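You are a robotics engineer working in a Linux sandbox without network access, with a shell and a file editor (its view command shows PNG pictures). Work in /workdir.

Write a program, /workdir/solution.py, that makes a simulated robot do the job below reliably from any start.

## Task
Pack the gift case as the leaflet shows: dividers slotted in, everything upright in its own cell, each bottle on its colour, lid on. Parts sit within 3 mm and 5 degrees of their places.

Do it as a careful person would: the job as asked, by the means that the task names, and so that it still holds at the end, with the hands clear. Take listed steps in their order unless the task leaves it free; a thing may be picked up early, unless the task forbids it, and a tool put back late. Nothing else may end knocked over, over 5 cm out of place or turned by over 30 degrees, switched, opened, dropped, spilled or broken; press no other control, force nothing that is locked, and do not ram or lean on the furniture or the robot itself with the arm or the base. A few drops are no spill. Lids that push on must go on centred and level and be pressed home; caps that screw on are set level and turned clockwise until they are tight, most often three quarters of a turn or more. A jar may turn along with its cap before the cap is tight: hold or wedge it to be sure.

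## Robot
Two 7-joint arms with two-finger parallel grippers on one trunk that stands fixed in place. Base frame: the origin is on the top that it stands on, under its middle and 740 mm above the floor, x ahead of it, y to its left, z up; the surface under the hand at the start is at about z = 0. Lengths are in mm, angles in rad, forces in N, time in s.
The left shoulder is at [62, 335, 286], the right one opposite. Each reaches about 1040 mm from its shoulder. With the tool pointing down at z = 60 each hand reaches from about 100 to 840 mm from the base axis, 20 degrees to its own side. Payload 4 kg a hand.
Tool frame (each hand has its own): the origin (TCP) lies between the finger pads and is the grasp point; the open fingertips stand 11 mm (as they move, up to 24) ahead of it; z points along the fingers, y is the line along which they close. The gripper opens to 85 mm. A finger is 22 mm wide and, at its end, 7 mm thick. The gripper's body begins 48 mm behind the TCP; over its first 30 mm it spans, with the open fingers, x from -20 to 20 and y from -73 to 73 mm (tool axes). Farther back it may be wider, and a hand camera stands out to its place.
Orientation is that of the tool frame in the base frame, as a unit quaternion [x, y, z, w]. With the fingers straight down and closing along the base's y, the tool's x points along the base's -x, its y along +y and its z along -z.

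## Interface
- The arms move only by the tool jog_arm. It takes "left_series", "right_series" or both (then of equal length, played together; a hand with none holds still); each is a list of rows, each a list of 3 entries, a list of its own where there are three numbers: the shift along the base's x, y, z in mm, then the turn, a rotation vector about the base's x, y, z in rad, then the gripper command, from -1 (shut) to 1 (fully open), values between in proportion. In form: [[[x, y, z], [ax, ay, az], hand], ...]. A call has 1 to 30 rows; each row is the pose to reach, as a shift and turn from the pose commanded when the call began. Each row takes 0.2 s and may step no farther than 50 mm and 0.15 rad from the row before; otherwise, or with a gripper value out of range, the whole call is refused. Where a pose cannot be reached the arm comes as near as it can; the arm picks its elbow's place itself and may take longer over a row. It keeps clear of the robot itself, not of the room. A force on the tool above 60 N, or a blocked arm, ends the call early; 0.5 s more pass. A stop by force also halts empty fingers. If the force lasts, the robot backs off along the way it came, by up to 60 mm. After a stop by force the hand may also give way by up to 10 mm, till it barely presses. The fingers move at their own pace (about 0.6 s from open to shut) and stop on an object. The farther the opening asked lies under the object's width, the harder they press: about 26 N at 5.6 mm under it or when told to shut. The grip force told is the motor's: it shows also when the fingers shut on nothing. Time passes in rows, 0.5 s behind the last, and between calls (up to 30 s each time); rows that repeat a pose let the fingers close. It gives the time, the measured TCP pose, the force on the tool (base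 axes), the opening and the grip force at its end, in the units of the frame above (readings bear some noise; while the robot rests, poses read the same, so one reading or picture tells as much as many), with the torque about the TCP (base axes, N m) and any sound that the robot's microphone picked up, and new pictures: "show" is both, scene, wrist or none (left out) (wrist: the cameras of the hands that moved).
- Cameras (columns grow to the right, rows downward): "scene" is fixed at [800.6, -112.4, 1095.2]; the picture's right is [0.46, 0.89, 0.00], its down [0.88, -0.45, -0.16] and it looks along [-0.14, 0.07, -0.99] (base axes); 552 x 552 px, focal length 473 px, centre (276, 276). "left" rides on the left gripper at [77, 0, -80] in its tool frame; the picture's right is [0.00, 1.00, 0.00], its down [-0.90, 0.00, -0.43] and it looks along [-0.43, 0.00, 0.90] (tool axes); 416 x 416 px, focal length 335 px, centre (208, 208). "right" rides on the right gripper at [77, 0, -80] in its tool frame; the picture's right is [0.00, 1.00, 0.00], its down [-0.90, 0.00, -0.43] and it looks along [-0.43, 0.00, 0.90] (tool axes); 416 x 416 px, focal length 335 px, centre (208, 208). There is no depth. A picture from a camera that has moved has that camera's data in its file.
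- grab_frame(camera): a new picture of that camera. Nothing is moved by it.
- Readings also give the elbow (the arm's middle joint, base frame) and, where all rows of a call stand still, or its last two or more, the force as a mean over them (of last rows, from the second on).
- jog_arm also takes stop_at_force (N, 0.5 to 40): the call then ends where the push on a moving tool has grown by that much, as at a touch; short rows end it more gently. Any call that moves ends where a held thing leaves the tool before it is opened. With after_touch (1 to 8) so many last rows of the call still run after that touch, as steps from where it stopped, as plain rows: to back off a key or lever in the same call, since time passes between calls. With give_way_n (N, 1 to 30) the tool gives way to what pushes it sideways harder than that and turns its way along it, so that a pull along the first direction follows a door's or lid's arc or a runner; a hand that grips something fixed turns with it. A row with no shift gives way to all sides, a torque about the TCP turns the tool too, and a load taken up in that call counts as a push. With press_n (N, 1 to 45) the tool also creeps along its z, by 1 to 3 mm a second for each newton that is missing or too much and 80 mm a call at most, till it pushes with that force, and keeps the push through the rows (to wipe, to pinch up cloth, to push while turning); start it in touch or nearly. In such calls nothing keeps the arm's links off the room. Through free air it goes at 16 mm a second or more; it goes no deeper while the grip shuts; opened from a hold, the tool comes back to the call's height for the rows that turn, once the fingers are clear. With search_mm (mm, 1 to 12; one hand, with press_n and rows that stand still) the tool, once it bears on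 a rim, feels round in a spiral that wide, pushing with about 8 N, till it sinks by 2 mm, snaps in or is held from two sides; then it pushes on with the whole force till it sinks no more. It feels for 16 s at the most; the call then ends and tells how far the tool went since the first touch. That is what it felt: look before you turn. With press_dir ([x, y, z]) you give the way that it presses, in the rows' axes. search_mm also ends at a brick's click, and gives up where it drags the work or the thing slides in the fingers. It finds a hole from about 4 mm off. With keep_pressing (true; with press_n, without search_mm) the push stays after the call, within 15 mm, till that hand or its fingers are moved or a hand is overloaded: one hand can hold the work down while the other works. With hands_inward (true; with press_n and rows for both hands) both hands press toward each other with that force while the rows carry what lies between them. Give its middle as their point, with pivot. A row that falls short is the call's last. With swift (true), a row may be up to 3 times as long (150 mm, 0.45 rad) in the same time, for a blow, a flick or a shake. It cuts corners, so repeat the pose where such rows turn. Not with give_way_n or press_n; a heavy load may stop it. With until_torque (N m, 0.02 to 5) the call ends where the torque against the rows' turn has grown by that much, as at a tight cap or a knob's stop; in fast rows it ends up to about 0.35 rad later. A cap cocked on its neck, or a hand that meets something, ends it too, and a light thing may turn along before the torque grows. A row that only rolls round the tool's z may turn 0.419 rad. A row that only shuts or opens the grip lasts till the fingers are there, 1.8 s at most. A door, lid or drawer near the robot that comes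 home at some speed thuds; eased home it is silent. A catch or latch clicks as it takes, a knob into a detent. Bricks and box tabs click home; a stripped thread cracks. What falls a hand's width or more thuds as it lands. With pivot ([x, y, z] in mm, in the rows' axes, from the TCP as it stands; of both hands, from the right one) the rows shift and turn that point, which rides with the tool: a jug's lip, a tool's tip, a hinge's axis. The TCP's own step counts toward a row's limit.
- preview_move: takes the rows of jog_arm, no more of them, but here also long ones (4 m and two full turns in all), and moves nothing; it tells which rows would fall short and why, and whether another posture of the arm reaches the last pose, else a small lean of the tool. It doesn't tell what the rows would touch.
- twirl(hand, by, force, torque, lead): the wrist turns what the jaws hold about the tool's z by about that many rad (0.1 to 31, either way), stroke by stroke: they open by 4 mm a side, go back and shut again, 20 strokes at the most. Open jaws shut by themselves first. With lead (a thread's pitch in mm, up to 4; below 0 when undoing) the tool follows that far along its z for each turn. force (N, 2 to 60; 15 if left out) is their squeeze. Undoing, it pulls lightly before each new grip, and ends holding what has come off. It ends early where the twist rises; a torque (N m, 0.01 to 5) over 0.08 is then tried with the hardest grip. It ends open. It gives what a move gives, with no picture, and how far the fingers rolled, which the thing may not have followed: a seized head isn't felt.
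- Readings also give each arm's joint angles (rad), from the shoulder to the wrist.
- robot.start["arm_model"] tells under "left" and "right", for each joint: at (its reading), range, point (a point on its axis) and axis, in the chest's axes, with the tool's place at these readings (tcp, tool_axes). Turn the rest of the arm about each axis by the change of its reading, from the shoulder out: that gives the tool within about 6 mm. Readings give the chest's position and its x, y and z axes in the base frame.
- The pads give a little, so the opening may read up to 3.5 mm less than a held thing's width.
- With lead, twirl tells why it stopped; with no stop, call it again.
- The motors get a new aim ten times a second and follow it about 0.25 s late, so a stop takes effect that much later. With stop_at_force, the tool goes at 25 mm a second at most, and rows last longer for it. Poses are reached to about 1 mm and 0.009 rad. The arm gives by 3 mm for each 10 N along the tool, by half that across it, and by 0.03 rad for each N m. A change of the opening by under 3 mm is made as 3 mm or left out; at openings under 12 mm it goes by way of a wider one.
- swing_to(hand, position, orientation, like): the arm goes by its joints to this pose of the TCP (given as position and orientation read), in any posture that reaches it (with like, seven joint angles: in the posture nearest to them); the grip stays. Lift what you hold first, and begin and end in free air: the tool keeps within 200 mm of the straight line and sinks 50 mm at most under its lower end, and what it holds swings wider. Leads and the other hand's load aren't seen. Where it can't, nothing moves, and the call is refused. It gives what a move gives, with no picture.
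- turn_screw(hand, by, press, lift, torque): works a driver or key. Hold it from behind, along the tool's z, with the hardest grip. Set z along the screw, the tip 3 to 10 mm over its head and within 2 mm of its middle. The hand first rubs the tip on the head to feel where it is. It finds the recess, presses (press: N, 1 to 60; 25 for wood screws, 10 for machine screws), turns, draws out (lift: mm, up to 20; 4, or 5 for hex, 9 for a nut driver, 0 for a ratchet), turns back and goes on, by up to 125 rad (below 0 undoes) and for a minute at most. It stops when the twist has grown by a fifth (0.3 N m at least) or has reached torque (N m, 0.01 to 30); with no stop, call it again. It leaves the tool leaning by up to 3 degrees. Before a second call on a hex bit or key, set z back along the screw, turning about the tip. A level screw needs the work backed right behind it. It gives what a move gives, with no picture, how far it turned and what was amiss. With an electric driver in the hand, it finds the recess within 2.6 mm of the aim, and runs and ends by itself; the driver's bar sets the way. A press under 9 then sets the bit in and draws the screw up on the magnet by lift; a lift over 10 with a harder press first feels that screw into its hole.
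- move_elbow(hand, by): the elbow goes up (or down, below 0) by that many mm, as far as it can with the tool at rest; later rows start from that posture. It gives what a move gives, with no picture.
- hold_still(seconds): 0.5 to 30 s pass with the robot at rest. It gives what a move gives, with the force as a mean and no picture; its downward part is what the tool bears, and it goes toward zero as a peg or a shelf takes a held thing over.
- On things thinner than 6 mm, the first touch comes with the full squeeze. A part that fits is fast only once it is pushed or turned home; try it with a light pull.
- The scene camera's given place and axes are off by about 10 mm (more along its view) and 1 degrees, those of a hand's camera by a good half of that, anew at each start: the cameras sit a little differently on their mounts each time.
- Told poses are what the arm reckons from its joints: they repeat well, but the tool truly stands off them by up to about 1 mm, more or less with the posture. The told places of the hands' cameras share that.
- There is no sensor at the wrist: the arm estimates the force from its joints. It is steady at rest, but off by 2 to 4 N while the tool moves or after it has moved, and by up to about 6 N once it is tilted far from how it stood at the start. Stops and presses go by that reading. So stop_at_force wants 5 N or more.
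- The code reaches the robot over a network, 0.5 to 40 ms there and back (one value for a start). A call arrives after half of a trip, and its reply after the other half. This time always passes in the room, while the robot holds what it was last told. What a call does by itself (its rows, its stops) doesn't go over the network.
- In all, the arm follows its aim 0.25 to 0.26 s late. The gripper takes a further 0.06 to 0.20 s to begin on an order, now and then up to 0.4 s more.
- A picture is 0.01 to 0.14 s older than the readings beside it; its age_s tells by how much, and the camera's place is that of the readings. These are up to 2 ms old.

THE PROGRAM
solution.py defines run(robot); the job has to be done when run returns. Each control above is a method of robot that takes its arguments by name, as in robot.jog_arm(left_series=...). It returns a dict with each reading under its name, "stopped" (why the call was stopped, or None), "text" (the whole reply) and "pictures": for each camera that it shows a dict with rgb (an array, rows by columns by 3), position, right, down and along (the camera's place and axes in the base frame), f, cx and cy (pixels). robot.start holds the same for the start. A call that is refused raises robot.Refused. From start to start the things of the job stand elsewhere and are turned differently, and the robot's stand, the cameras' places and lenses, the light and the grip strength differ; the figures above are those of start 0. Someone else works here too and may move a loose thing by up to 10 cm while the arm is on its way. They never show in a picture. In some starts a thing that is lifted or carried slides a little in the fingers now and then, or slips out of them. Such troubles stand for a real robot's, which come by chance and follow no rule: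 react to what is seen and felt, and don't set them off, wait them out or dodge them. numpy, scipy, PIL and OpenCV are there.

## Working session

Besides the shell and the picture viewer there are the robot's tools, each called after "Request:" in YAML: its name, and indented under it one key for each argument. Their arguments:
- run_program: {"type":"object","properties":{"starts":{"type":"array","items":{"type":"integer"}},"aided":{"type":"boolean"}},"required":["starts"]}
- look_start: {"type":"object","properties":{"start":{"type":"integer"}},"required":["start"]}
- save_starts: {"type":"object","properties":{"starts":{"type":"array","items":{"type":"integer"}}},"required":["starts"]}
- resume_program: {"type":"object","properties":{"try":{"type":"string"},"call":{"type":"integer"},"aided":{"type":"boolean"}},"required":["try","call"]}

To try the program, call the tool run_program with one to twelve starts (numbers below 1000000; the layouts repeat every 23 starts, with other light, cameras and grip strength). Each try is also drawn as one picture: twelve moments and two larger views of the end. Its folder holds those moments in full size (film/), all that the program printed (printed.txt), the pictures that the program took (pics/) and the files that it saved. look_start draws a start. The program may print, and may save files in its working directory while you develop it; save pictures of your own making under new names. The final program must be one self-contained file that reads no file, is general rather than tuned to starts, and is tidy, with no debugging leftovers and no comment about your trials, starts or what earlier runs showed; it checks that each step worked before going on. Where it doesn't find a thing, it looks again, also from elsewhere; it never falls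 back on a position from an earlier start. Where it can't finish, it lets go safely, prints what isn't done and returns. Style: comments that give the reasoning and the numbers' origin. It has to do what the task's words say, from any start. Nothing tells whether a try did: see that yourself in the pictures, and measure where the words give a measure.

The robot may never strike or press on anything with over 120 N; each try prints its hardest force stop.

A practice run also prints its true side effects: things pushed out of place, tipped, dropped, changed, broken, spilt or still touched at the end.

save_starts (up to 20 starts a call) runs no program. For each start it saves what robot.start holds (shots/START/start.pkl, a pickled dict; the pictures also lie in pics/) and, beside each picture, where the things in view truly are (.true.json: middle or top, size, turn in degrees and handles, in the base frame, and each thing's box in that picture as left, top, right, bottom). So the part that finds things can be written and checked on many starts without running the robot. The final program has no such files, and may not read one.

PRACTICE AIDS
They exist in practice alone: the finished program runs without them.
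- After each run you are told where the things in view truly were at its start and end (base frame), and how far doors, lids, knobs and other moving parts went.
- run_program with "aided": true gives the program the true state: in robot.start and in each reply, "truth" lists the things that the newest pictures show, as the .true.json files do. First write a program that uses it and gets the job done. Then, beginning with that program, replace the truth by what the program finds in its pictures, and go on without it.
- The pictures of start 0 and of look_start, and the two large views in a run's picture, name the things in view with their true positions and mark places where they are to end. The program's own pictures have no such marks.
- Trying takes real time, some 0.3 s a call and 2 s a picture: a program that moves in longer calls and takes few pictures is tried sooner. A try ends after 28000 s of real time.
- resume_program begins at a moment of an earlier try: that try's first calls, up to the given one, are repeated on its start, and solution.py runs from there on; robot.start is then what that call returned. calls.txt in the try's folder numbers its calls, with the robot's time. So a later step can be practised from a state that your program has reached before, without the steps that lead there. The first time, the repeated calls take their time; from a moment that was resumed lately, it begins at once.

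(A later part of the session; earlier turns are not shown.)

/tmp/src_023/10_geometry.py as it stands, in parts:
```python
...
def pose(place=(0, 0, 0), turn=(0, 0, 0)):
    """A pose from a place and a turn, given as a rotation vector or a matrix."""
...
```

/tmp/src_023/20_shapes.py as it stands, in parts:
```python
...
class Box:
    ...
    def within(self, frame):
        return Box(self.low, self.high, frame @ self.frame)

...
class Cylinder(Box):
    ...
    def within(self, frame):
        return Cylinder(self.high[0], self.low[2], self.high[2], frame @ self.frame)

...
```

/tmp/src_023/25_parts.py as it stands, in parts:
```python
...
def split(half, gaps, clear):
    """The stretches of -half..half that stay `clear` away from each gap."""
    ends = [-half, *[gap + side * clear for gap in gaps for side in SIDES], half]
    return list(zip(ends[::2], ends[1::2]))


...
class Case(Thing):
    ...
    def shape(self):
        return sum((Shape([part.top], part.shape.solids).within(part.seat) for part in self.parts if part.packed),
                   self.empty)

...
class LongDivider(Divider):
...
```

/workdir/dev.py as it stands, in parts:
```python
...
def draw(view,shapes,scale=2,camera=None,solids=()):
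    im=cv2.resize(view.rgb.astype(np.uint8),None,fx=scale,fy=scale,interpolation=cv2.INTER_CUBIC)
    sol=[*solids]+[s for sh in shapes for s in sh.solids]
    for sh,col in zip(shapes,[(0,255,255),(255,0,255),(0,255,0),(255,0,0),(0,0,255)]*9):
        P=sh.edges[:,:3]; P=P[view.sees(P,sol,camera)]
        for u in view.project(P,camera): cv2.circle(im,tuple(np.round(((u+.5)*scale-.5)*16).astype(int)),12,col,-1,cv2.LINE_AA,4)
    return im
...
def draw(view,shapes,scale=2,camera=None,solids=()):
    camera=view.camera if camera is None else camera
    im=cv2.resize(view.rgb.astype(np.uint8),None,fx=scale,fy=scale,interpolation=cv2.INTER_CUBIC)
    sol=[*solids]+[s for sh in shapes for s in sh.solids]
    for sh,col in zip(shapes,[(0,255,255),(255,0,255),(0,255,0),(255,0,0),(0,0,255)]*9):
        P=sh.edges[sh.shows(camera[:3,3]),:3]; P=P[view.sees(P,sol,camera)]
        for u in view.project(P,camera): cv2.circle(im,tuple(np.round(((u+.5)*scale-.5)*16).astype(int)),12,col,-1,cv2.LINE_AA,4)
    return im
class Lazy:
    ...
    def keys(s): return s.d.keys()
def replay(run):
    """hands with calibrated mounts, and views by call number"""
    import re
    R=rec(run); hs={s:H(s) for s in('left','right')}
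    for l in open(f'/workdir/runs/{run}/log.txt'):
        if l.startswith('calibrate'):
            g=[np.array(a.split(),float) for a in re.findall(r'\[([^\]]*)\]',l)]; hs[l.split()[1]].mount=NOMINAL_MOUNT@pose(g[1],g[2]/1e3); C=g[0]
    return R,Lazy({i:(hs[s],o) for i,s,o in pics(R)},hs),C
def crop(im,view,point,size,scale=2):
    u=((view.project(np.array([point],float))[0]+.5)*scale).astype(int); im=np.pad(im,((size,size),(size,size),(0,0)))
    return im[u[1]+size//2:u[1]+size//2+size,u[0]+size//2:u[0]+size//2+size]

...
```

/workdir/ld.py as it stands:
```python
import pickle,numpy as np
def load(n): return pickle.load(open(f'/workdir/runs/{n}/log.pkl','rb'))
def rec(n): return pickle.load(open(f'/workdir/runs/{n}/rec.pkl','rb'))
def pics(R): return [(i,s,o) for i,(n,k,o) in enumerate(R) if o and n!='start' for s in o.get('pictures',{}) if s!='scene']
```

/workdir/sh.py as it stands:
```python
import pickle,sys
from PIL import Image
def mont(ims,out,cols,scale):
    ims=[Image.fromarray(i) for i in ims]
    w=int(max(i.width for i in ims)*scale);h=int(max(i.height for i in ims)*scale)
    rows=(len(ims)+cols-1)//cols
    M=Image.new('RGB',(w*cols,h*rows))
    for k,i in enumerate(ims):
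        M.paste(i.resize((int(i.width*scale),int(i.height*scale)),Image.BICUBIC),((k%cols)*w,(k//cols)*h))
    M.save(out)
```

```bash
cd /workdir && cat > lg.py <<'E'
import sys,re
skip=False
for l in open(f'runs/{sys.argv[1]}/log.txt'):
    if l.startswith(('DROP','fallen',' [','grip','===','   seated','   BLOCKED','   down','refit lid')) or 'stopped' in l or 'REFUSED' in l or (len(sys.argv)>2 and l.startswith(('   foot','sight'))): print(l.rstrip()[:200])
E
python lg.py 024_start3; python lg.py 024_start2
```

```text
refit lid 1 [ 450.13 -269.88    8.  ] [ 0.12 -0.13  0.21  0.    0.    0.  ] 0.94 [283 227] 2603
refit lid 1 [ 450.05 -269.94    8.  ] [-0.06  0.08 -0.44  0.    0.    0.  ] 0.94 [311 198] 2555
=== pack long divider
DROP long divider (np.float64(-1.9365838463264415), 0.7138403521720895, -20.105354337401927) (0, np.float64(0.10063970861951997), 0)
refit lid 1 [ 449.5  -269.84    8.  ] [ 0.1   0.55 -0.59 -0.    0.   -0.  ] 0.81 [284 174] 1866
fallen 0.8378378378378378 [[  -0.      0.53   -0.85  552.19]
 [  -1.     -0.01   -0.   -268.94]
 [  -0.01    0.85    0.53   21.7 ]
 [   0.      0.      0.      1.  ]]
=== pack long divider
refit lid 1 [ 449.44 -270.22    8.  ] [-0.38  0.05 -1.11 -0.    0.    0.  ] 0.98 [175] 175
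refit lid 1 [ 449.38 -270.34    8.  ] [-0.12  0.06 -1.17  0.    0.    0.  ] 0.92 [175 106] 281
refit lid 1 [ 551.41 -481.98    0.  ] [-1.23  0.23 -0.86  0.   -0.   -0.  ] 0.95 [212 234] 994
fallen 0.5457364341085271 [[   0.01    1.     -0.07  696.5 ]
 [  -1.      0.     -0.02 -216.97]
 [  -0.02    0.07    1.     24.89]
 [   0.      0.      0.      1.  ]]
refit lid 1 [ 551.56 -482.01    0.  ] [-0.15  0.03 -0.45  0.    0.   -0.  ] 0.83 [275 350] 1395
fallen 0.6005267778753293 [[   0.     -0.34   -0.94  692.82]
 [  -1.     -0.01    0.   -314.13]
 [  -0.01    0.94   -0.34   29.07]
 [   0.      0.      0.      1.  ]]
=== pack long divider
grip -1.0609992435089186 10 56.0 [-45.     7.81  25.92] 4.990253875906773
refit lid 1 [ 551.19 -481.9     0.  ] [ 0.37 -0.11 -0.66  0.   -0.   -0.  ] 0.96 [177 355] 1327
fallen 0.6193548387096774 [[  -0.     -0.39    0.92  671.43]
 [   1.     -0.01    0.   -296.37]
 [   0.01    0.92    0.39   14.75]
 [   0.      0.      0.      1.  ]]
=== pack long divider
grip -5.898440282969845 137 56.0 [27.    3.46 28.92] 8.337676430417785
refit lid 1 [ 551.46 -481.69    0.  ] [-0.27 -0.21 -0.91  0.   -0.    0.  ] 0.96 [268 234] 1218
fallen 0.6531531531531531 [[   0.01   -0.98    0.22  697.29]
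 [   1.      0.01    0.02 -163.67]
 [  -0.02    0.22    0.97   21.28]
 [   0.      0.      0.      1.  ]]
=== pack long divider
refit lid 1 [ 551.61 -481.89    0.  ] [-0.15  0.2  -0.77  0.    0.   -0.  ] 0.85 [281 349] 1527
fallen 0.5696619950535862 [[  -0.     -0.01   -1.    550.82]
 [  -1.     -0.      0.   -268.53]
 [  -0.      1.     -0.01    9.99]
 [   0.      0.      0.      1.  ]]
refit lid 1 [ 435.95 -288.23    8.  ] [-0.23  0.02  0.04  0.    0.   -0.  ] 0.92 [295 199] 2331
=== pack long divider
DROP long divider (np.float64(-1.430234310610283), 0.2848406259656826, -23.740615030725582) (0, np.float64(0.10758753028683095), 0)
refit lid 1 [ 435.33 -288.19    8.  ] [-0.04  0.62  0.12  0.    0.    0.  ] 0.85 [276 222] 1898
fallen 0.914560770156438 [[  -0.04    0.55   -0.83  547.71]
 [  -1.     -0.07    0.   -269.47]
 [  -0.06    0.83    0.56   16.31]
 [   0.      0.      0.      1.  ]]
=== pack long divider
refit lid 1 [ 435.48 -288.21    8.  ] [-0.   -0.15 -0.55 -0.    0.    0.  ] 0.73 [183] 183
refit lid 1 [ 435.41 -288.2     8.  ] [ 0.    0.07 -0.65  0.   -0.    0.  ] 0.91 [183  82] 265
refit lid 1 [ 551.27 -481.64    0.  ] [-1.3  -0.43 -1.24  0.   -0.    0.  ] 0.87 [177 355] 1267
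fallen 0.9886792452830189 [[  -0.04   -0.     -1.    546.51]
 [  -1.     -0.      0.04 -269.11]
 [  -0.      1.     -0.     10.12]
 [   0.      0.      0.      1.  ]]
=== pack long divider
grip -6.746621324664426 112 56.0 [ 0.   15.36 28.  ] 0.06452794569109993
   down [ 0.11 -0.35 -0.28]
   seated [ 0.28 -0.36 -0.07] tilt 2
=== pack short divider 1
DROP short divider 1 (np.float64(-2.492086820916759), -0.02689845825987769, -24.966395726851538) (0, np.float64(0.06499495417980286), 0)
refit lid 1 [ 551.46 -481.82    0.  ] [-0.19  0.18 -0.62  0.   -0.   -0.  ] 0.87 [256 234] 943
fallen 0.8919631093544137 [[   0.     -0.03    1.    669.39]
 [   1.     -0.     -0.   -204.91]
 [   0.      1.      0.03    9.2 ]
 [   0.      0.      0.      1.  ]]
=== pack short divider 1
grip -6.664653451016118 8 56.0 [ 0.   15.36 28.  ] 1.629999017594316
   down [ 0.1  -0.13 17.39]
   seated [-0.48  0.08 -0.32] tilt 3
=== pack short divider 2
DROP short divider 2 (np.float64(2.7136382706454123), 0.702339844005476, -38.073240562846834) (0, np.float64(-0.15954983001120365), 0)
refit lid 2 [ 551.81 -481.88    0.  ] [-0.35  0.06 -0.56  0.    0.    0.  ] 0.65 [276 350] 1146
refit lid 2 [ 551.94 -481.71    8.  ] [-1.94 -0.3  -0.37  0.    0.    0.01] 0.49 [277 353] 1144
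refit lid 2 [ 567.58 -481.74    8.  ] [-1.58 -0.27 -0.3   0.   -0.    0.01] 0.41 [282 356] 1122
refit lid 2 [ 582.12 -481.76    8.  ] [-0.12 -0.24 -0.28  0.   -0.    0.01] 0.41 [273 353] 1088
refit lid 2 [ 533.17 -482.07    8.  ] [-0.83  1.93 -0.32 -0.    0.    0.01] 0.32 [266 341] 1165
refit lid 2 [ 552.15 -494.09    8.  ] [ 3.85 -1.89  0.11  0.    0.    0.01] 0.27 [271 234] 917
refit lid 2 [326.16 -62.59   8.  ] [ 1.41 -0.15 -0.13  0.    0.    0.  ] 0.16 [59  0] 2330
refit lid 2 [271.21 -42.95   8.  ] [-3.06 -0.89  0.15  0.    0.    0.  ] 0.18 [23  0] 1940
fallen 0.9369501466275659 [[   0.      1.     -0.    609.87]
 [  -1.      0.     -0.   -205.11]
 [  -0.      0.      1.      7.45]
 [   0.      0.      0.      1.  ]]
=== pack short divider 2
=== pack short divider 2
   down [ 0.26 -0.19 16.85]
   seated [-0.58  0.13 -0.17] tilt 2
=== pack short divider 3
DROP short divider 3 (np.float64(-2.3431736733508624), 0.3893059560715151, -44.05154196781004) (0, np.float64(0.07903384119276727), 0)
refit lid 2 [ 551.15 -481.98    8.  ] [-1.15 -0.03 -1.27  0.   -0.    0.01] 0.6 [190 360] 1133
refit lid 2 [ 554.37 -481.98    8.  ] [11.63  0.02 -1.12  0.    0.    0.01] 0.55 [189 359] 1125
refit lid 2 [ 535.7  -482.06    8.  ] [ 1.7  -0.06 -1.3  -0.   -0.    0.  ] 0.46 [189 353] 1071
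refit lid 2 [ 551.13 -499.85    8.  ] [ 1.13  0.15 -0.04  0.    0.    0.  ] 0.22 [308 357] 1216
refit lid 2 [323.84 -57.36   8.  ] [0.64 0.17 0.26 0.   0.   0.  ] 0.17 [36  0] 2226
refit lid 2 [ 580.04 -481.89    8.  ] [-1.96  0.11 -0.99 -0.   -0.    0.  ] 0.49 [184 349] 1081
refit lid 2 [323.83 -40.38   8.  ] [-0.38  0.17  0.11  0.   -0.    0.  ] 0.17 [0 0] 2142
fallen 0.9304878048780488 [[   0.     -0.05    1.    606.77]
 [   1.     -0.01   -0.   -203.98]
 [   0.01    1.      0.05   23.04]
 [   0.      0.      0.      1.  ]]
=== pack short divider 3
grip -7.752653600767395 44 56.0 [ 0.    7.16 28.94] 4.819461217117193
   down [-0.04 -0.37 16.45]
   seated [-0.62  0.59 -0.41] tilt 4
refit lid 2 [ 551.88 -481.14    8.  ] [-0.12  0.86 -0.88  0.    0.    0.01] 0.53 [272 234] 996
refit lid 2 [ 551.88 -481.15    8.  ] [15.88  0.85 -0.89  0.    0.    0.01] 0.53 [272 234] 996
refit lid 2 [ 570.28 -481.01    8.  ] [-0.27 -1.   -0.71 -0.    0.    0.01] 0.38 [282 234] 1083
refit lid 2 [ 584.88 -480.92    8.  ] [ 1.13 -1.07 -0.68 -0.    0.    0.01] 0.45 [274 234] 909
refit lid 2 [ 519.28 -481.28    8.  ] [-0.72  0.72 -0.7   0.    0.    0.  ] 0.33 [240 234] 1095
refit lid 2 [275.15 -59.33   8.  ] [-1.44 -1.   -0.05  0.    0.    0.01] 0.16 [37  0] 1804
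refit lid 2 [273.34 -42.67   8.  ] [-2.8  -1.05 -0.26 -0.    0.    0.01] 0.18 [30  0] 1757
fallen 0.8935926773455377 [[   0.     -0.04   -1.    692.03]
 [  -1.     -0.     -0.   -333.48]
 [  -0.      1.     -0.04   25.08]
 [   0.      0.      0.      1.  ]]
=== pack short divider 4
grip -7.74499731597842 124 56.0 [ 0.    7.16 27.06] 4.96568548550336
   down [-0.39  0.03 16.71]
   seated [ 0.43  0.18 -0.3 ] tilt 3
```

```bash
cd /workdir && python lg.py 024_start1 | head -120
```

```text
refit lid 1 [ 449.78 -270.23    8.  ] [-0.23  0.22  0.14  0.    0.    0.  ] 0.94 [279 221] 2584
=== pack long divider
DROP long divider (np.float64(2.566955535627287), -0.5893974909681481, -50.9617718321893) (0, np.float64(-0.0638624112731904), 0)
refit lid 1 [ 449.72 -270.17    8.  ] [ 0.06  0.06 -0.13 -0.    0.   -0.  ] 0.81 [316 200] 2078
fallen 0.978839590443686 [[  -0.     -0.28   -0.96  560.96]
 [  -1.     -0.      0.   -270.81]
 [  -0.      0.96   -0.28   26.13]
 [   0.      0.      0.      1.  ]]
=== pack long divider
refit lid 1 [ 449.73 -270.04    8.  ] [ 0.13 -0.01 -0.47 -0.    0.    0.  ] 1.0 [174] 174
refit lid 1 [ 449.83 -269.96    8.  ] [ 0.08 -0.1  -0.6  -0.   -0.    0.  ] 0.99 [174  77] 251
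refit lid 1 [ 550.14 -481.97    0.  ] [-0.28 -0.17 -0.7   0.   -0.   -0.  ] 0.93 [172 354] 1264
fallen 0.9913836796756209 [[  -0.     -0.29   -0.96  560.97]
 [  -1.     -0.      0.   -270.83]
 [  -0.      0.96   -0.29   26.08]
 [   0.      0.      0.      1.  ]]
=== pack long divider
grip -6.914553815939932 211 56.0 [ 0.    7.81 25.92] 1.822887839090226
  #205 jog l 436.2 21 [580.4, -146.8, 323.2] F [0.2, -3.3, 2.7] w 0.0  stopped in row 17 (left hand): the held thing left the tool; the commanded pose is now the heard:thud
refit lid 1 [ 550.53 -481.88    0.  ] [-0.39 -0.09 -0.3   0.   -0.   -0.  ] 0.96 [274 234] 1225
=== pack long divider
refit lid 1 [ 550.8  -481.98    0.  ] [-0.27  0.1  -0.71  0.    0.    0.  ] 0.76 [263 349] 1137
fallen 0.8760520275439939 [[  -0.04    0.89   -0.46  598.23]
 [  -1.     -0.04    0.02 -162.95]
 [   0.      0.46    0.89    8.81]
 [   0.      0.      0.      1.  ]]
=== pack long divider
grip -13.571482760661597 124 3 [ 0.    0.   63.98] 27.28266959192339
   down [ 0.52 -0.51 -0.  ]
   seated [-1.43 -0.23 -0.19] tilt 3
=== pack short divider 1
DROP short divider 1 (np.float64(1.6016650351495605), -0.13364267492211557, -43.72777689282451) (0, np.float64(-0.07704897102307906), 0)
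refit lid 1 [ 550.2  -481.83    0.  ] [ 0.6  -0.16 -0.62  0.   -0.   -0.  ] 0.92 [183 354] 1036
fallen 0.8200782268578879 [[  -0.      1.     -0.05  610.38]
 [  -1.     -0.      0.   -335.31]
 [   0.      0.05    1.      7.4 ]
 [   0.      0.      0.      1.  ]]
=== pack short divider 1
grip -14.851314846140196 36 3 [ 0.    0.   63.98] 2.839677264139999
  #419 jog r 860.5 11 [525.8, -48.0, 104.2] F [-0.1, -1.0, 1.9] w 2.7 {'stop_at_force': 10} stopped in row 10 (right hand): the force on the tool changed by as much as was asked; the
   down [-0.88  0.18 27.2 ]
   BLOCKED
  #433 jog r 881.6 11 [525.5, -47.4, 104.4] F [-0.6, 0.9, 0.8] w 2.7 {'stop_at_force': 10} stopped in row 10 (right hand): the force on the tool changed by as much as was asked; the
   down [-0.43 -0.57 27.48]
   BLOCKED
  #447 jog r 902.6 11 [525.2, -47.1, 104.3] F [-1.0, -0.2, 1.7] w 2.7 {'stop_at_force': 10} stopped in row 10 (right hand): the force on the tool changed by as much as was asked; the
   down [ 0.14 -0.53 27.24]
   BLOCKED
  #460 jog r 922.6 11 [525.7, -47.3, 104.2] F [-1.0, -1.1, 0.8] w 2.7 {'stop_at_force': 10} stopped in row 10 (right hand): the force on the tool changed by as much as was asked; the
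   down [-0.39 -0.3  27.24]
   BLOCKED
  #470 jog r 939.2 11 [525.8, -48.0, 104.0] F [-0.3, -1.3, 2.1] w 2.7 {'stop_at_force': 10} stopped in row 10 (right hand): the force on the tool changed by as much as was asked; the
   down [-0.29  0.32 27.37]
   BLOCKED
  #481 jog r 956.9 11 [525.6, -47.6, 104.3] F [-0.6, -0.3, 0.2] w 2.7 {'stop_at_force': 10} stopped in row 10 (right hand): the force on the tool changed by as much as was asked; the
   down [-0.32 -0.53 27.47]
   BLOCKED
  #490 jog r 979.5 23 [612.5, -251.7, 126.7] F [0.2, 0.3, 0.1] w 2.7 {'stop_at_force': 6} stopped in row 18 (right hand): the force on the tool changed by as much as was asked; the
  #493 jog r 984.2 18 [612.6, -252.0, 87.9] F [-0.8, -0.7, -0.4] w 2.7 {'stop_at_force': 6} stopped in row 10 (right hand): the force on the tool changed by as much as was asked; the
  #501 jog r 993.6 18 [612.4, -252.7, 94.2] F [-1.2, -1.0, 0.4] w 2.7 {'stop_at_force': 6} stopped in row 5 (right hand): the force on the tool changed by as much as was asked; the
  #509 jog r 1003.3 18 [612.3, -253.1, 87.8] F [0.3, -1.1, 0.7] w 2.7 {'stop_at_force': 6} stopped in row 9 (right hand): the force on the tool changed by as much as was asked; the
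  #514 jog r 1010.0 18 [612.8, -251.2, 88.0] F [-0.2, -1.0, 1.6] w 2.7 {'stop_at_force': 6} stopped in row 9 (right hand): the force on the tool changed by as much as was asked; the
  #517 jog r 1014.6 18 [613.6, -252.3, 88.0] F [0.0, -0.8, 1.2] w 2.7 {'stop_at_force': 6} stopped in row 10 (right hand): the force on the tool changed by as much as was asked; the
  #525 jog r 1024.0 18 [612.3, -251.7, 94.1] F [0.8, 0.6, 0.4] w 2.7 {'stop_at_force': 6} stopped in row 6 (right hand): the force on the tool changed by as much as was asked; the
refit lid 1 [ 550.22 -481.82    0.  ] [-0.02 -0.01 -0.33  0.   -0.    0.  ] 0.88 [206 234] 801
fallen 0.9360587002096437 [[  -0.03   -0.     -1.    668.87]
 [  -1.     -0.      0.03 -334.86]
 [  -0.      1.     -0.     24.31]
 [   0.      0.      0.      1.  ]]
=== pack short divider 1
grip -7.61337818059671 36 56.0 [ 0.   10.86 28.  ] 0.26115318513562347
  #611 jog r 1218.1 11 [527.4, -47.5, 112.9] F [0.3, -0.4, 1.0] w 2.7 {'stop_at_force': 10} stopped in row 10 (right hand): the force on the tool changed by as much as was asked; the
   down [-0.76 -0.61 27.34]
   BLOCKED
  #626 jog r 1240.3 11 [527.4, -47.8, 112.8] F [-1.0, -1.2, -0.3] w 2.7 {'stop_at_force': 10} stopped in row 10 (right hand): the force on the tool changed by as much as was asked; the
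   down [-0.41 -0.46 26.88]
   BLOCKED
  #638 jog r 1259.3 11 [526.6, -48.0, 112.9] F [0.8, -0.8, 1.7] w 2.7 {'stop_at_force': 10} stopped in row 9 (right hand): the force on the tool changed by as much as was asked; the
   down [ 0.   -0.1  27.43]
   BLOCKED
  #654 jog r 1282.4 11 [527.9, -47.6, 112.9] F [0.3, -1.1, 0.5] w 2.7 {'stop_at_force': 10} stopped in row 10 (right hand): the force on the tool changed by as much as was asked; the
   down [-1.13 -0.37 27.21]
   BLOCKED
  #664 jog r 1298.9 11 [527.8, -48.4, 112.7] F [0.4, -1.4, 1.0] w 2.7 {'stop_at_force': 10} stopped in row 10 (right hand): the force on the tool changed by as much as was asked; the
   down [-0.5   0.22 27.1 ]
   BLOCKED
  #672 jog r 1312.4 25 [528.0, -47.4, 127.6] F [0.8, 0.4, 2.9] w 2.7 {'stop_at_force': 6} stopped in row 25 (right hand): the force on the tool changed by as much as was asked; the
   BLOCKED
  #681 jog r 1333.9 24 [613.0, -252.5, 152.4] F [1.4, -0.6, -0.5] w 2.7 {'stop_at_force': 6} stopped in row 14 (right hand): the force on the tool changed by as much as was asked; the
  #688 jog r 1342.2 18 [611.8, -252.2, 102.1] F [1.8, -0.1, 0.9] w 3.2 {'stop_at_force': 6} stopped in row 6 (right hand): the force on the tool changed by as much as was asked; the
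  #696 jog r 1351.3 18 [613.1, -253.7, 101.5] F [3.5, -0.6, -0.4] w 3.2 {'stop_at_force': 6} stopped in row 6 (right hand): the force on the tool changed by as much as was asked; the
  #704 jog r 1360.3 18 [611.7, -253.9, 101.6] F [1.4, -1.2, 1.6] w 3.2 {'stop_at_force': 6} stopped in row 6 (right hand): the force on the tool changed by as much as was asked; the
  #707 jog r 1364.0 18 [612.4, -252.8, 102.3] F [0.8, -1.0, 0.4] w 3.2 {'stop_at_force': 6} stopped in row 7 (right hand): the force on the tool changed by as much as was asked; the
  #715 jog r 1373.2 18 [613.7, -252.8, 101.8] F [0.6, -0.9, 1.5] w 2.7 {'stop_at_force': 6} stopped in row 7 (right hand): the force on the tool changed by as much as was asked; the
  #723 jog r 1382.3 18 [611.5, -253.2, 101.8] F [1.9, -0.5, 0.5] w 3.2 {'stop_at_force': 6} stopped in row 6 (right hand): the force on the tool changed by as much as was asked; the
refit lid 1 [ 550.71 -481.96    0.  ] [-0.49  0.14 -0.52  0.    0.   -0.  ] 0.75 [272 349] 1328
fallen 0.9197651663405088 [[  -0.      1.     -0.01  660.2 ]
 [  -1.     -0.     -0.   -205.15]
 [  -0.      0.01    1.      8.01]
 [   0.      0.      0.      1.  ]]
=== pack short divider 1
=== pack short divider 1
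  #797 jog r 1522.7 11 [526.1, -47.8, 105.1] F [0.2, -0.9, 1.6] w 2.7 {'stop_at_force': 10} stopped in row 10 (right hand): the force on the tool changed by as much as was asked; the
   down [-0.16 -0.04 26.85]
   BLOCKED
  #808 jog r 1540.4 11 [526.2, -48.0, 105.2] F [0.1, -0.4, 1.7] w 2.7 {'stop_at_force': 10} stopped in row 10 (right hand): the force on the tool changed by as much as was asked; the
   down [-0.62  0.04 27.1 ]
   BLOCKED
  #819 jog r 1558.2 11 [525.8, -47.4, 105.1] F [-1.5, -1.1, 0.0] w 2.7 {'stop_at_force': 10} stopped in row 10 (right hand): the force on the tool changed by as much as was asked; the
   down [-0.42 -0.75 27.19]
   BLOCKED
  #829 jog r 1574.8 11 [526.3, -48.9, 105.2] F [0.6, 0.2, 1.2] w 2.7 {'stop_at_force': 10} stopped in row 10 (right hand): the force on the tool changed by as much as was asked; the
   down [-0.71  0.95 27.46]
   BLOCKED
  #839 jog r 1591.4 11 [526.5, -48.4, 105.0] F [-0.6, -1.2, 0.7] w 2.7 {'stop_at_force': 10} stopped in row 10 (right hand): the force on the tool changed by as much as was asked; the
   down [-0.77  0.28 26.75]
   BLOCKED
  #851 jog r 1609.4 24 [526.8, -47.1, 120.1] F [0.3, -0.6, 0.6] w 2.7 {'stop_at_force': 6} stopped in row 24 (right hand): the force on the tool changed by as much as was asked; the
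   BLOCKED
refit lid 1 [ 550.28 -481.67    0.  ] [ 0.43 -0.29 -0.99  0.   -0.    0.  ] 0.89 [183 355] 1037
```

```bash
cd /workdir && cat > t41.py <<'E'
from dev import *
R,Vw,C=replay('024_start3')
ids=[i for i in Vw.keys() if Vw.d[i][0].side=='right'][-10:]
fr=pose((550.82,-268.53,9.99),Rotation.from_matrix([[0,-.01,-1],[-1,0,0],[0,1,-.01]]).as_matrix())
p=LongDivider()
mont([crop(draw(Vw[i],[p.shape.within(fr)],2),Vw[i],(540,-270,10),600,2) for i in np.array(ids)[[0,1,2,7,8,9]]],'v/a.png',3,.9)
E
python t41.py; sed -n '/^grip/,/heard:thud/p' runs/024_start1/log.txt | head -30 | cut -c1-170
```

```text
grip -6.914553815939932 211 56.0 [ 0.    7.81 25.92] 1.822887839090226
  #190 jog r 391.7 9 [533.6, -270.7, 175.0] F [-0.7, -0.8, 0.4] w 66.5  
  #191 jog r 398.2 30 [532.5, -271.7, 51.3] F [-0.3, -0.8, 0.8] w 66.5 {'stop_at_force': 6} 
     settle [ 0.6   0.82 -0.21] [ 0.95 -2.03 -0.38]
  #192 jog r 399.4 3 [532.9, -270.9, 51.6] F [0.4, -1.5, -0.3] w 66.5  
     settle [ 0.2   0.02 -0.51] [ 0.95 -2.03 -0.38]
  #193 jog r 402.4 13 [533.7, -270.6, 26.4] F [2.4, 0.6, 1.7] w 66.5 {'stop_at_force': 6} 
  #194 jog r 403.8 3 [534.2, -270.8, 29.3] F [-1.9, 0.1, 5.7] w 54.4  
  #195 jog r 405.9 8 [533.9, -270.5, 143.5] F [0.7, -0.2, -2.3] w 54.4  
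  #196 jog r 410.8 22 [556.1, -255.1, 194.0] F [-0.7, -0.8, -1.5] w 54.4  
  #197 jog r 415.7 22 [579.6, -238.6, 247.6] F [1.0, -0.3, -3.4] w 54.4  
  #198 jog r 416.4 1 [579.6, -238.7, 247.6] F [0.3, -0.7, -3.3] w 54.4  
  #199 jog l 421.3 22 [538.0, 59.1, 344.6] F [-0.5, -1.2, 0.7] w 23.6  
  #200 jog l 425.4 14 [580.4, -123.6, 346.7] F [-1.3, -0.1, 1.8] w 23.6  
  #201 jog l 427.7 9 [580.5, -147.2, 321.7] F [0.8, -1.5, 0.9] w 23.6 {'stop_at_force': 6} 
  #202 jog l 429.2 3 [580.5, -147.1, 322.7] F [-0.3, -2.6, 0.8] w 3.2  
  #203 jog r 430.5 3 [579.8, -238.6, 247.5] F [0.1, -0.8, -2.7] w 66.0  
  #204 jog r 432.4 7 [579.3, -280.8, 290.5] F [-0.1, 0.7, -2.8] w 66.0  
  #205 jog l 436.2 21 [580.4, -146.8, 323.2] F [0.2, -3.3, 2.7] w 0.0  stopped in row 17 (left hand): the held thing left the tool; the commanded pose is now the heard:th
grip -13.571482760661597 124 3 [ 0.    0.   63.98] 27.28266959192339
  #308 jog r 624.4 12 [557.9, -160.1, 174.3] F [-0.1, -2.0, -0.8] w 13.9  
  #309 jog r 629.4 22 [557.2, -161.4, 88.0] F [-0.2, -2.2, 0.0] w 13.9 {'stop_at_force': 6} 
     settle [ 0.29  0.46 -0.1 ] [-0.83 -4.99 -5.65]
  #310 jog r 630.5 3 [557.5, -161.2, 88.2] F [0.5, -2.2, -1.2] w 13.9  
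     settle [-0.01  0.26 -0.3 ] [-2.83 -4.93  2.59]
  #311 jog r 633.6 13 [569.1, -161.3, 65.5] F [-0.3, -0.3, -1.0] w 13.9 {'stop_at_force': 6} 
  #312 jog r 635.1 3 [569.1, -161.2, 65.4] F [-0.3, -0.3, -0.8] w 2.7  
  #313 jog r 637.2 8 [569.5, -161.6, 182.9] F [-0.1, 0.4, -2.9] w 2.7  
  #314 jog r 642.1 22 [544.7, -60.6, 185.3] F [1.2, -0.4, -1.5] w 2.7  
  #315 jog r 646.4 19 [524.8, 19.5, 189.2] F [-0.2, -0.8, -1.2] w 2.7  
```

View /workdir/v/a.png

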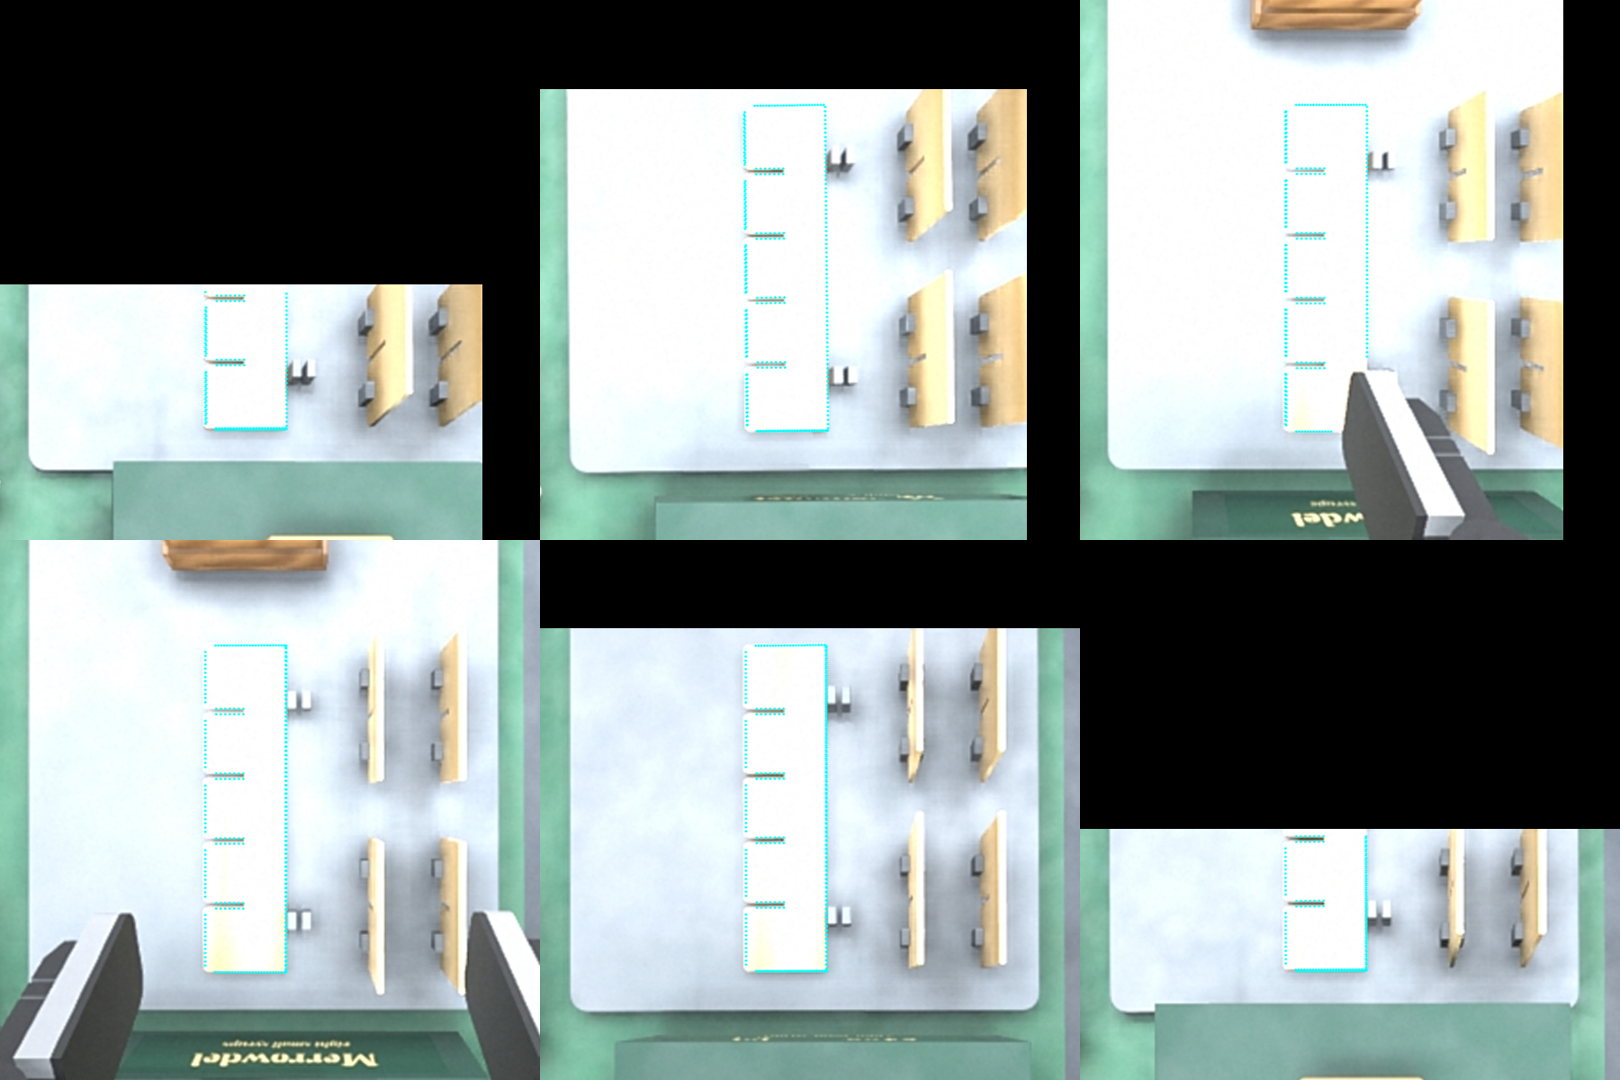

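```bash
cd /workdir && python - <<'E'
import re,glob,numpy as np
from collections import defaultdict
D=defaultdict(list)
for f in glob.glob('runs/01[3-7]*/log.txt')+glob.glob('runs/024*/log.txt'):
    for blk in open(f).read().split('=== pack ')[1:]:
        L=blk.split('\n'); name=L[0]; n=0
        for l in L[1:14]:
            if l.startswith('refit '+name):
                D[name.split()[0] if 'div' in name else name if name in('lid','measure','recipe tube') else 'bottle'].append(float(re.findall(r'\] ([\d.]+) \[',l)[-1]))
for k,v in D.items(): print(k,len(v),np.sort(v)[:10])
E
grep -n "holder\|rack\|proof\|circle_case\|\.matches(" src/*.py | cut -c1-190
```

```text
long 42 [0.2  0.66 0.7  0.72 0.73 0.74 0.75 0.76 0.78 0.79]
short 112 [0.74 0.75 0.76 0.79 0.8  0.81 0.84 0.86 0.86 0.86]
measure 30 [0.4  0.44 0.45 0.46 0.49 0.52 0.55 0.56 0.58 0.64]
recipe tube 23 [0.45 0.48 0.49 0.55 0.59 0.71 0.72 0.76 0.82 0.82]
bottle 92 [0.7  0.72 0.76 0.76 0.77 0.78 0.78 0.79 0.79 0.8 ]
lid 12 [0.01 0.96 0.97 0.98 0.99 0.99 1.   1.   1.   1.  ]
src/25_parts.py:68:    proof = 0.5     # the share of its edges that must be found for it to count as seen
src/25_parts.py:77:    proof = 0.65  # in its grain, even a wrong pose finds half of the edges
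src/25_parts.py:134:        self.holder = [Box((side * blocks - 6, -8, 0), (side * blocks + 6, 8, HOLDER)) for side in SIDES]
src/25_parts.py:184:    proof = 0.7              # the open case alone bears out half of its edges
src/35_bench.py:36:        self.holders = []  # they are fixed where the dividers first stand
src/35_bench.py:64:    def refit(self, thing, views, frame=None, judged=slice(None), proof=0):
src/35_bench.py:67:        if support < max(proof, thing.proof):
src/35_bench.py:110:        if fit.support(of_part) < part.proof:
src/35_bench.py:123:        score, frame = max(((score, raised(frame, rise)) for rise in rises for score, frame in maps.matches(
src/35_bench.py:166:                   for _, frame in maps.matches(self.case.marks, yaws, 12, 10))
src/35_bench.py:179:                self.note_holder(part)
src/35_bench.py:181:    def note_holder(self, part):
src/35_bench.py:182:        for block in (block.within(part.frame) for block in part.holder):
src/35_bench.py:183:            if all(known.distance(block.middle[None]) > 0 for known in self.holders):
src/35_bench.py:184:                self.holders.append(block)
src/35_bench.py:187:    def rack(self):
src/35_bench.py:188:        """The middle of the dividers' holders."""
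src/35_bench.py:189:        return np.mean([block.middle for block in self.holders], 0)
src/35_bench.py:194:        matches = maps.matches(parts[0].marks, yaws, len(parts) + 6, 15)
src/35_bench.py:197:            if any(self.refit(part, views, frame, proof=0.7) for _, frame in matches):
src/35_bench.py:201:        """Tries a divider at every lean, on the mat and on top of the holders, and keeps the best fit."""
src/35_bench.py:202:        x, y, _ = self.rack
src/35_bench.py:214:                found += [(score, frame @ attitude) for score, frame in maps.matches(marks, yaws, 2, 12)]
src/35_bench.py:230:        matches = list(maps.matches(marks, [0], len(items), 28))
src/50_job.py:67:            if all(self.bench.calibrate(hand, self.circle_case(hand), [view for view in views if view.hand is hand])
src/50_job.py:72:    def circle_case(self, hand):
src/50_job.py:92:            if other.frame is not None and not bench.refit(other, views, proof=0.7):
src/50_job.py:95:        if part.frame is None and isinstance(part, Divider) and bench.holders:
src/50_job.py:105:        views = self.circle_case(self.right)
src/50_job.py:108:            views = self.circle_case(self.right)
src/50_job.py:215:        that had fallen is held above the holders, and is laid on them."""
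src/50_job.py:223:            for aside in AIMS:  # a divider may have to be offered to its holder several times
src/50_job.py:304:                self.bench.check_seat(part, self.circle_case(hand))
src/50_job.py:326:        hand, obstacles = self.right, self.bench.solids(part) + self.bench.holders
src/50_job.py:351:        """Leaves the divider in the right hand, held as if from its holder; false if there is no way at it."""
src/50_job.py:370:        part.fallen, part.frame = False, upright(*self.bench.rack[:2], MAT, -np.pi / 2)
src/50_job.py:375:        takes it anew. They meet above the holders, each leaning 45 degrees to its own side."""
src/50_job.py:378:        meeting = tool_pose(self.bench.rack + (-40, 40, 140 + 0.75 * length), np.pi / 2, -np.pi / 4)
src/50_job.py:414:        aside = upright(self.bench.rack[0] - 70, self.bench.rack[1] - 212, 0, np.pi)
```

```bash
cd /workdir && python - <<'E'
import re,glob,numpy as np
for f in sorted(glob.glob('runs/01[3-8]*/log.txt')):
    out=[]
    for blk in open(f).read().split('=== pack ')[1:]:
        L=blk.split('\n'); name=L[0]
        if name in('measure','recipe tube','long divider'):
            out.append((name[:6],[float(re.findall(r'\] ([\d.]+) \[',l)[-1]) for l in L[1:14] if l.startswith('refit '+name)]))
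    print(f[5:-8],*out)
E
```

```text
013_start25 ('long d', [0.94, 0.94]) ('measur', [0.72, 0.64]) ('measur', [0.56, 0.46]) ('measur', [0.52, 0.44]) ('measur', []) ('measur', []) ('measur', [])
013_start26 ('long d', [0.94, 1.0]) ('measur', [0.74, 0.55]) ('measur', [0.49, 0.45]) ('measur', []) ('measur', []) ('measur', []) ('measur', [])
013_start31 ('long d', [0.93, 0.93])
013_start41 ('long d', [0.92, 0.89]) ('measur', [0.72, 0.65]) ('measur', [0.58, 0.4]) ('measur', []) ('measur', []) ('measur', []) ('measur', [])
014_start26 ('long d', [0.94, 1.0]) ('measur', [0.88, 0.74]) ('recipe', [0.87, 0.82]) ('recipe', [0.72, 0.76])
014_start29 ('long d', [0.91, 0.78])
014_start31 ('long d', [0.91, 0.9]) ('measur', [0.89, 0.83]) ('recipe', [0.98, 0.83])
014_start41 ('long d', [0.91, 0.98]) ('measur', [0.87, 0.85]) ('recipe', [0.91, 0.87]) ('recipe', [0.45]) ('recipe', []) ('recipe', []) ('recipe', []) ('recipe', [])
015_start29
016_start29
017_start100 ('long d', [0.92, 0.74]) ('long d', [0.75, 0.84]) ('long d', [0.76, 0.73])
017_start101 ('long d', [0.92, 1.0]) ('measur', [0.9, 0.94]) ('recipe', [0.94, 0.83]) ('recipe', [0.82, 0.71])
017_start102 ('long d', [0.93, 0.89]) ('measur', [0.89, 0.88]) ('measur', [0.99, 0.93]) ('recipe', [0.82, 0.84]) ('recipe', [0.59, 0.49]) ('recipe', [0.55, 0.48])
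017_start103 ('long d', [0.91, 0.98])
017_start52 ('long d', [0.93, 0.85]) ('long d', [0.91, 0.79]) ('measur', [0.86, 0.88]) ('recipe', [0.94, 0.85])
017_start64 ('long d', [0.91, 1.0]) ('measur', [0.89, 0.92]) ('recipe', [0.97, 0.89])
018_start102
```

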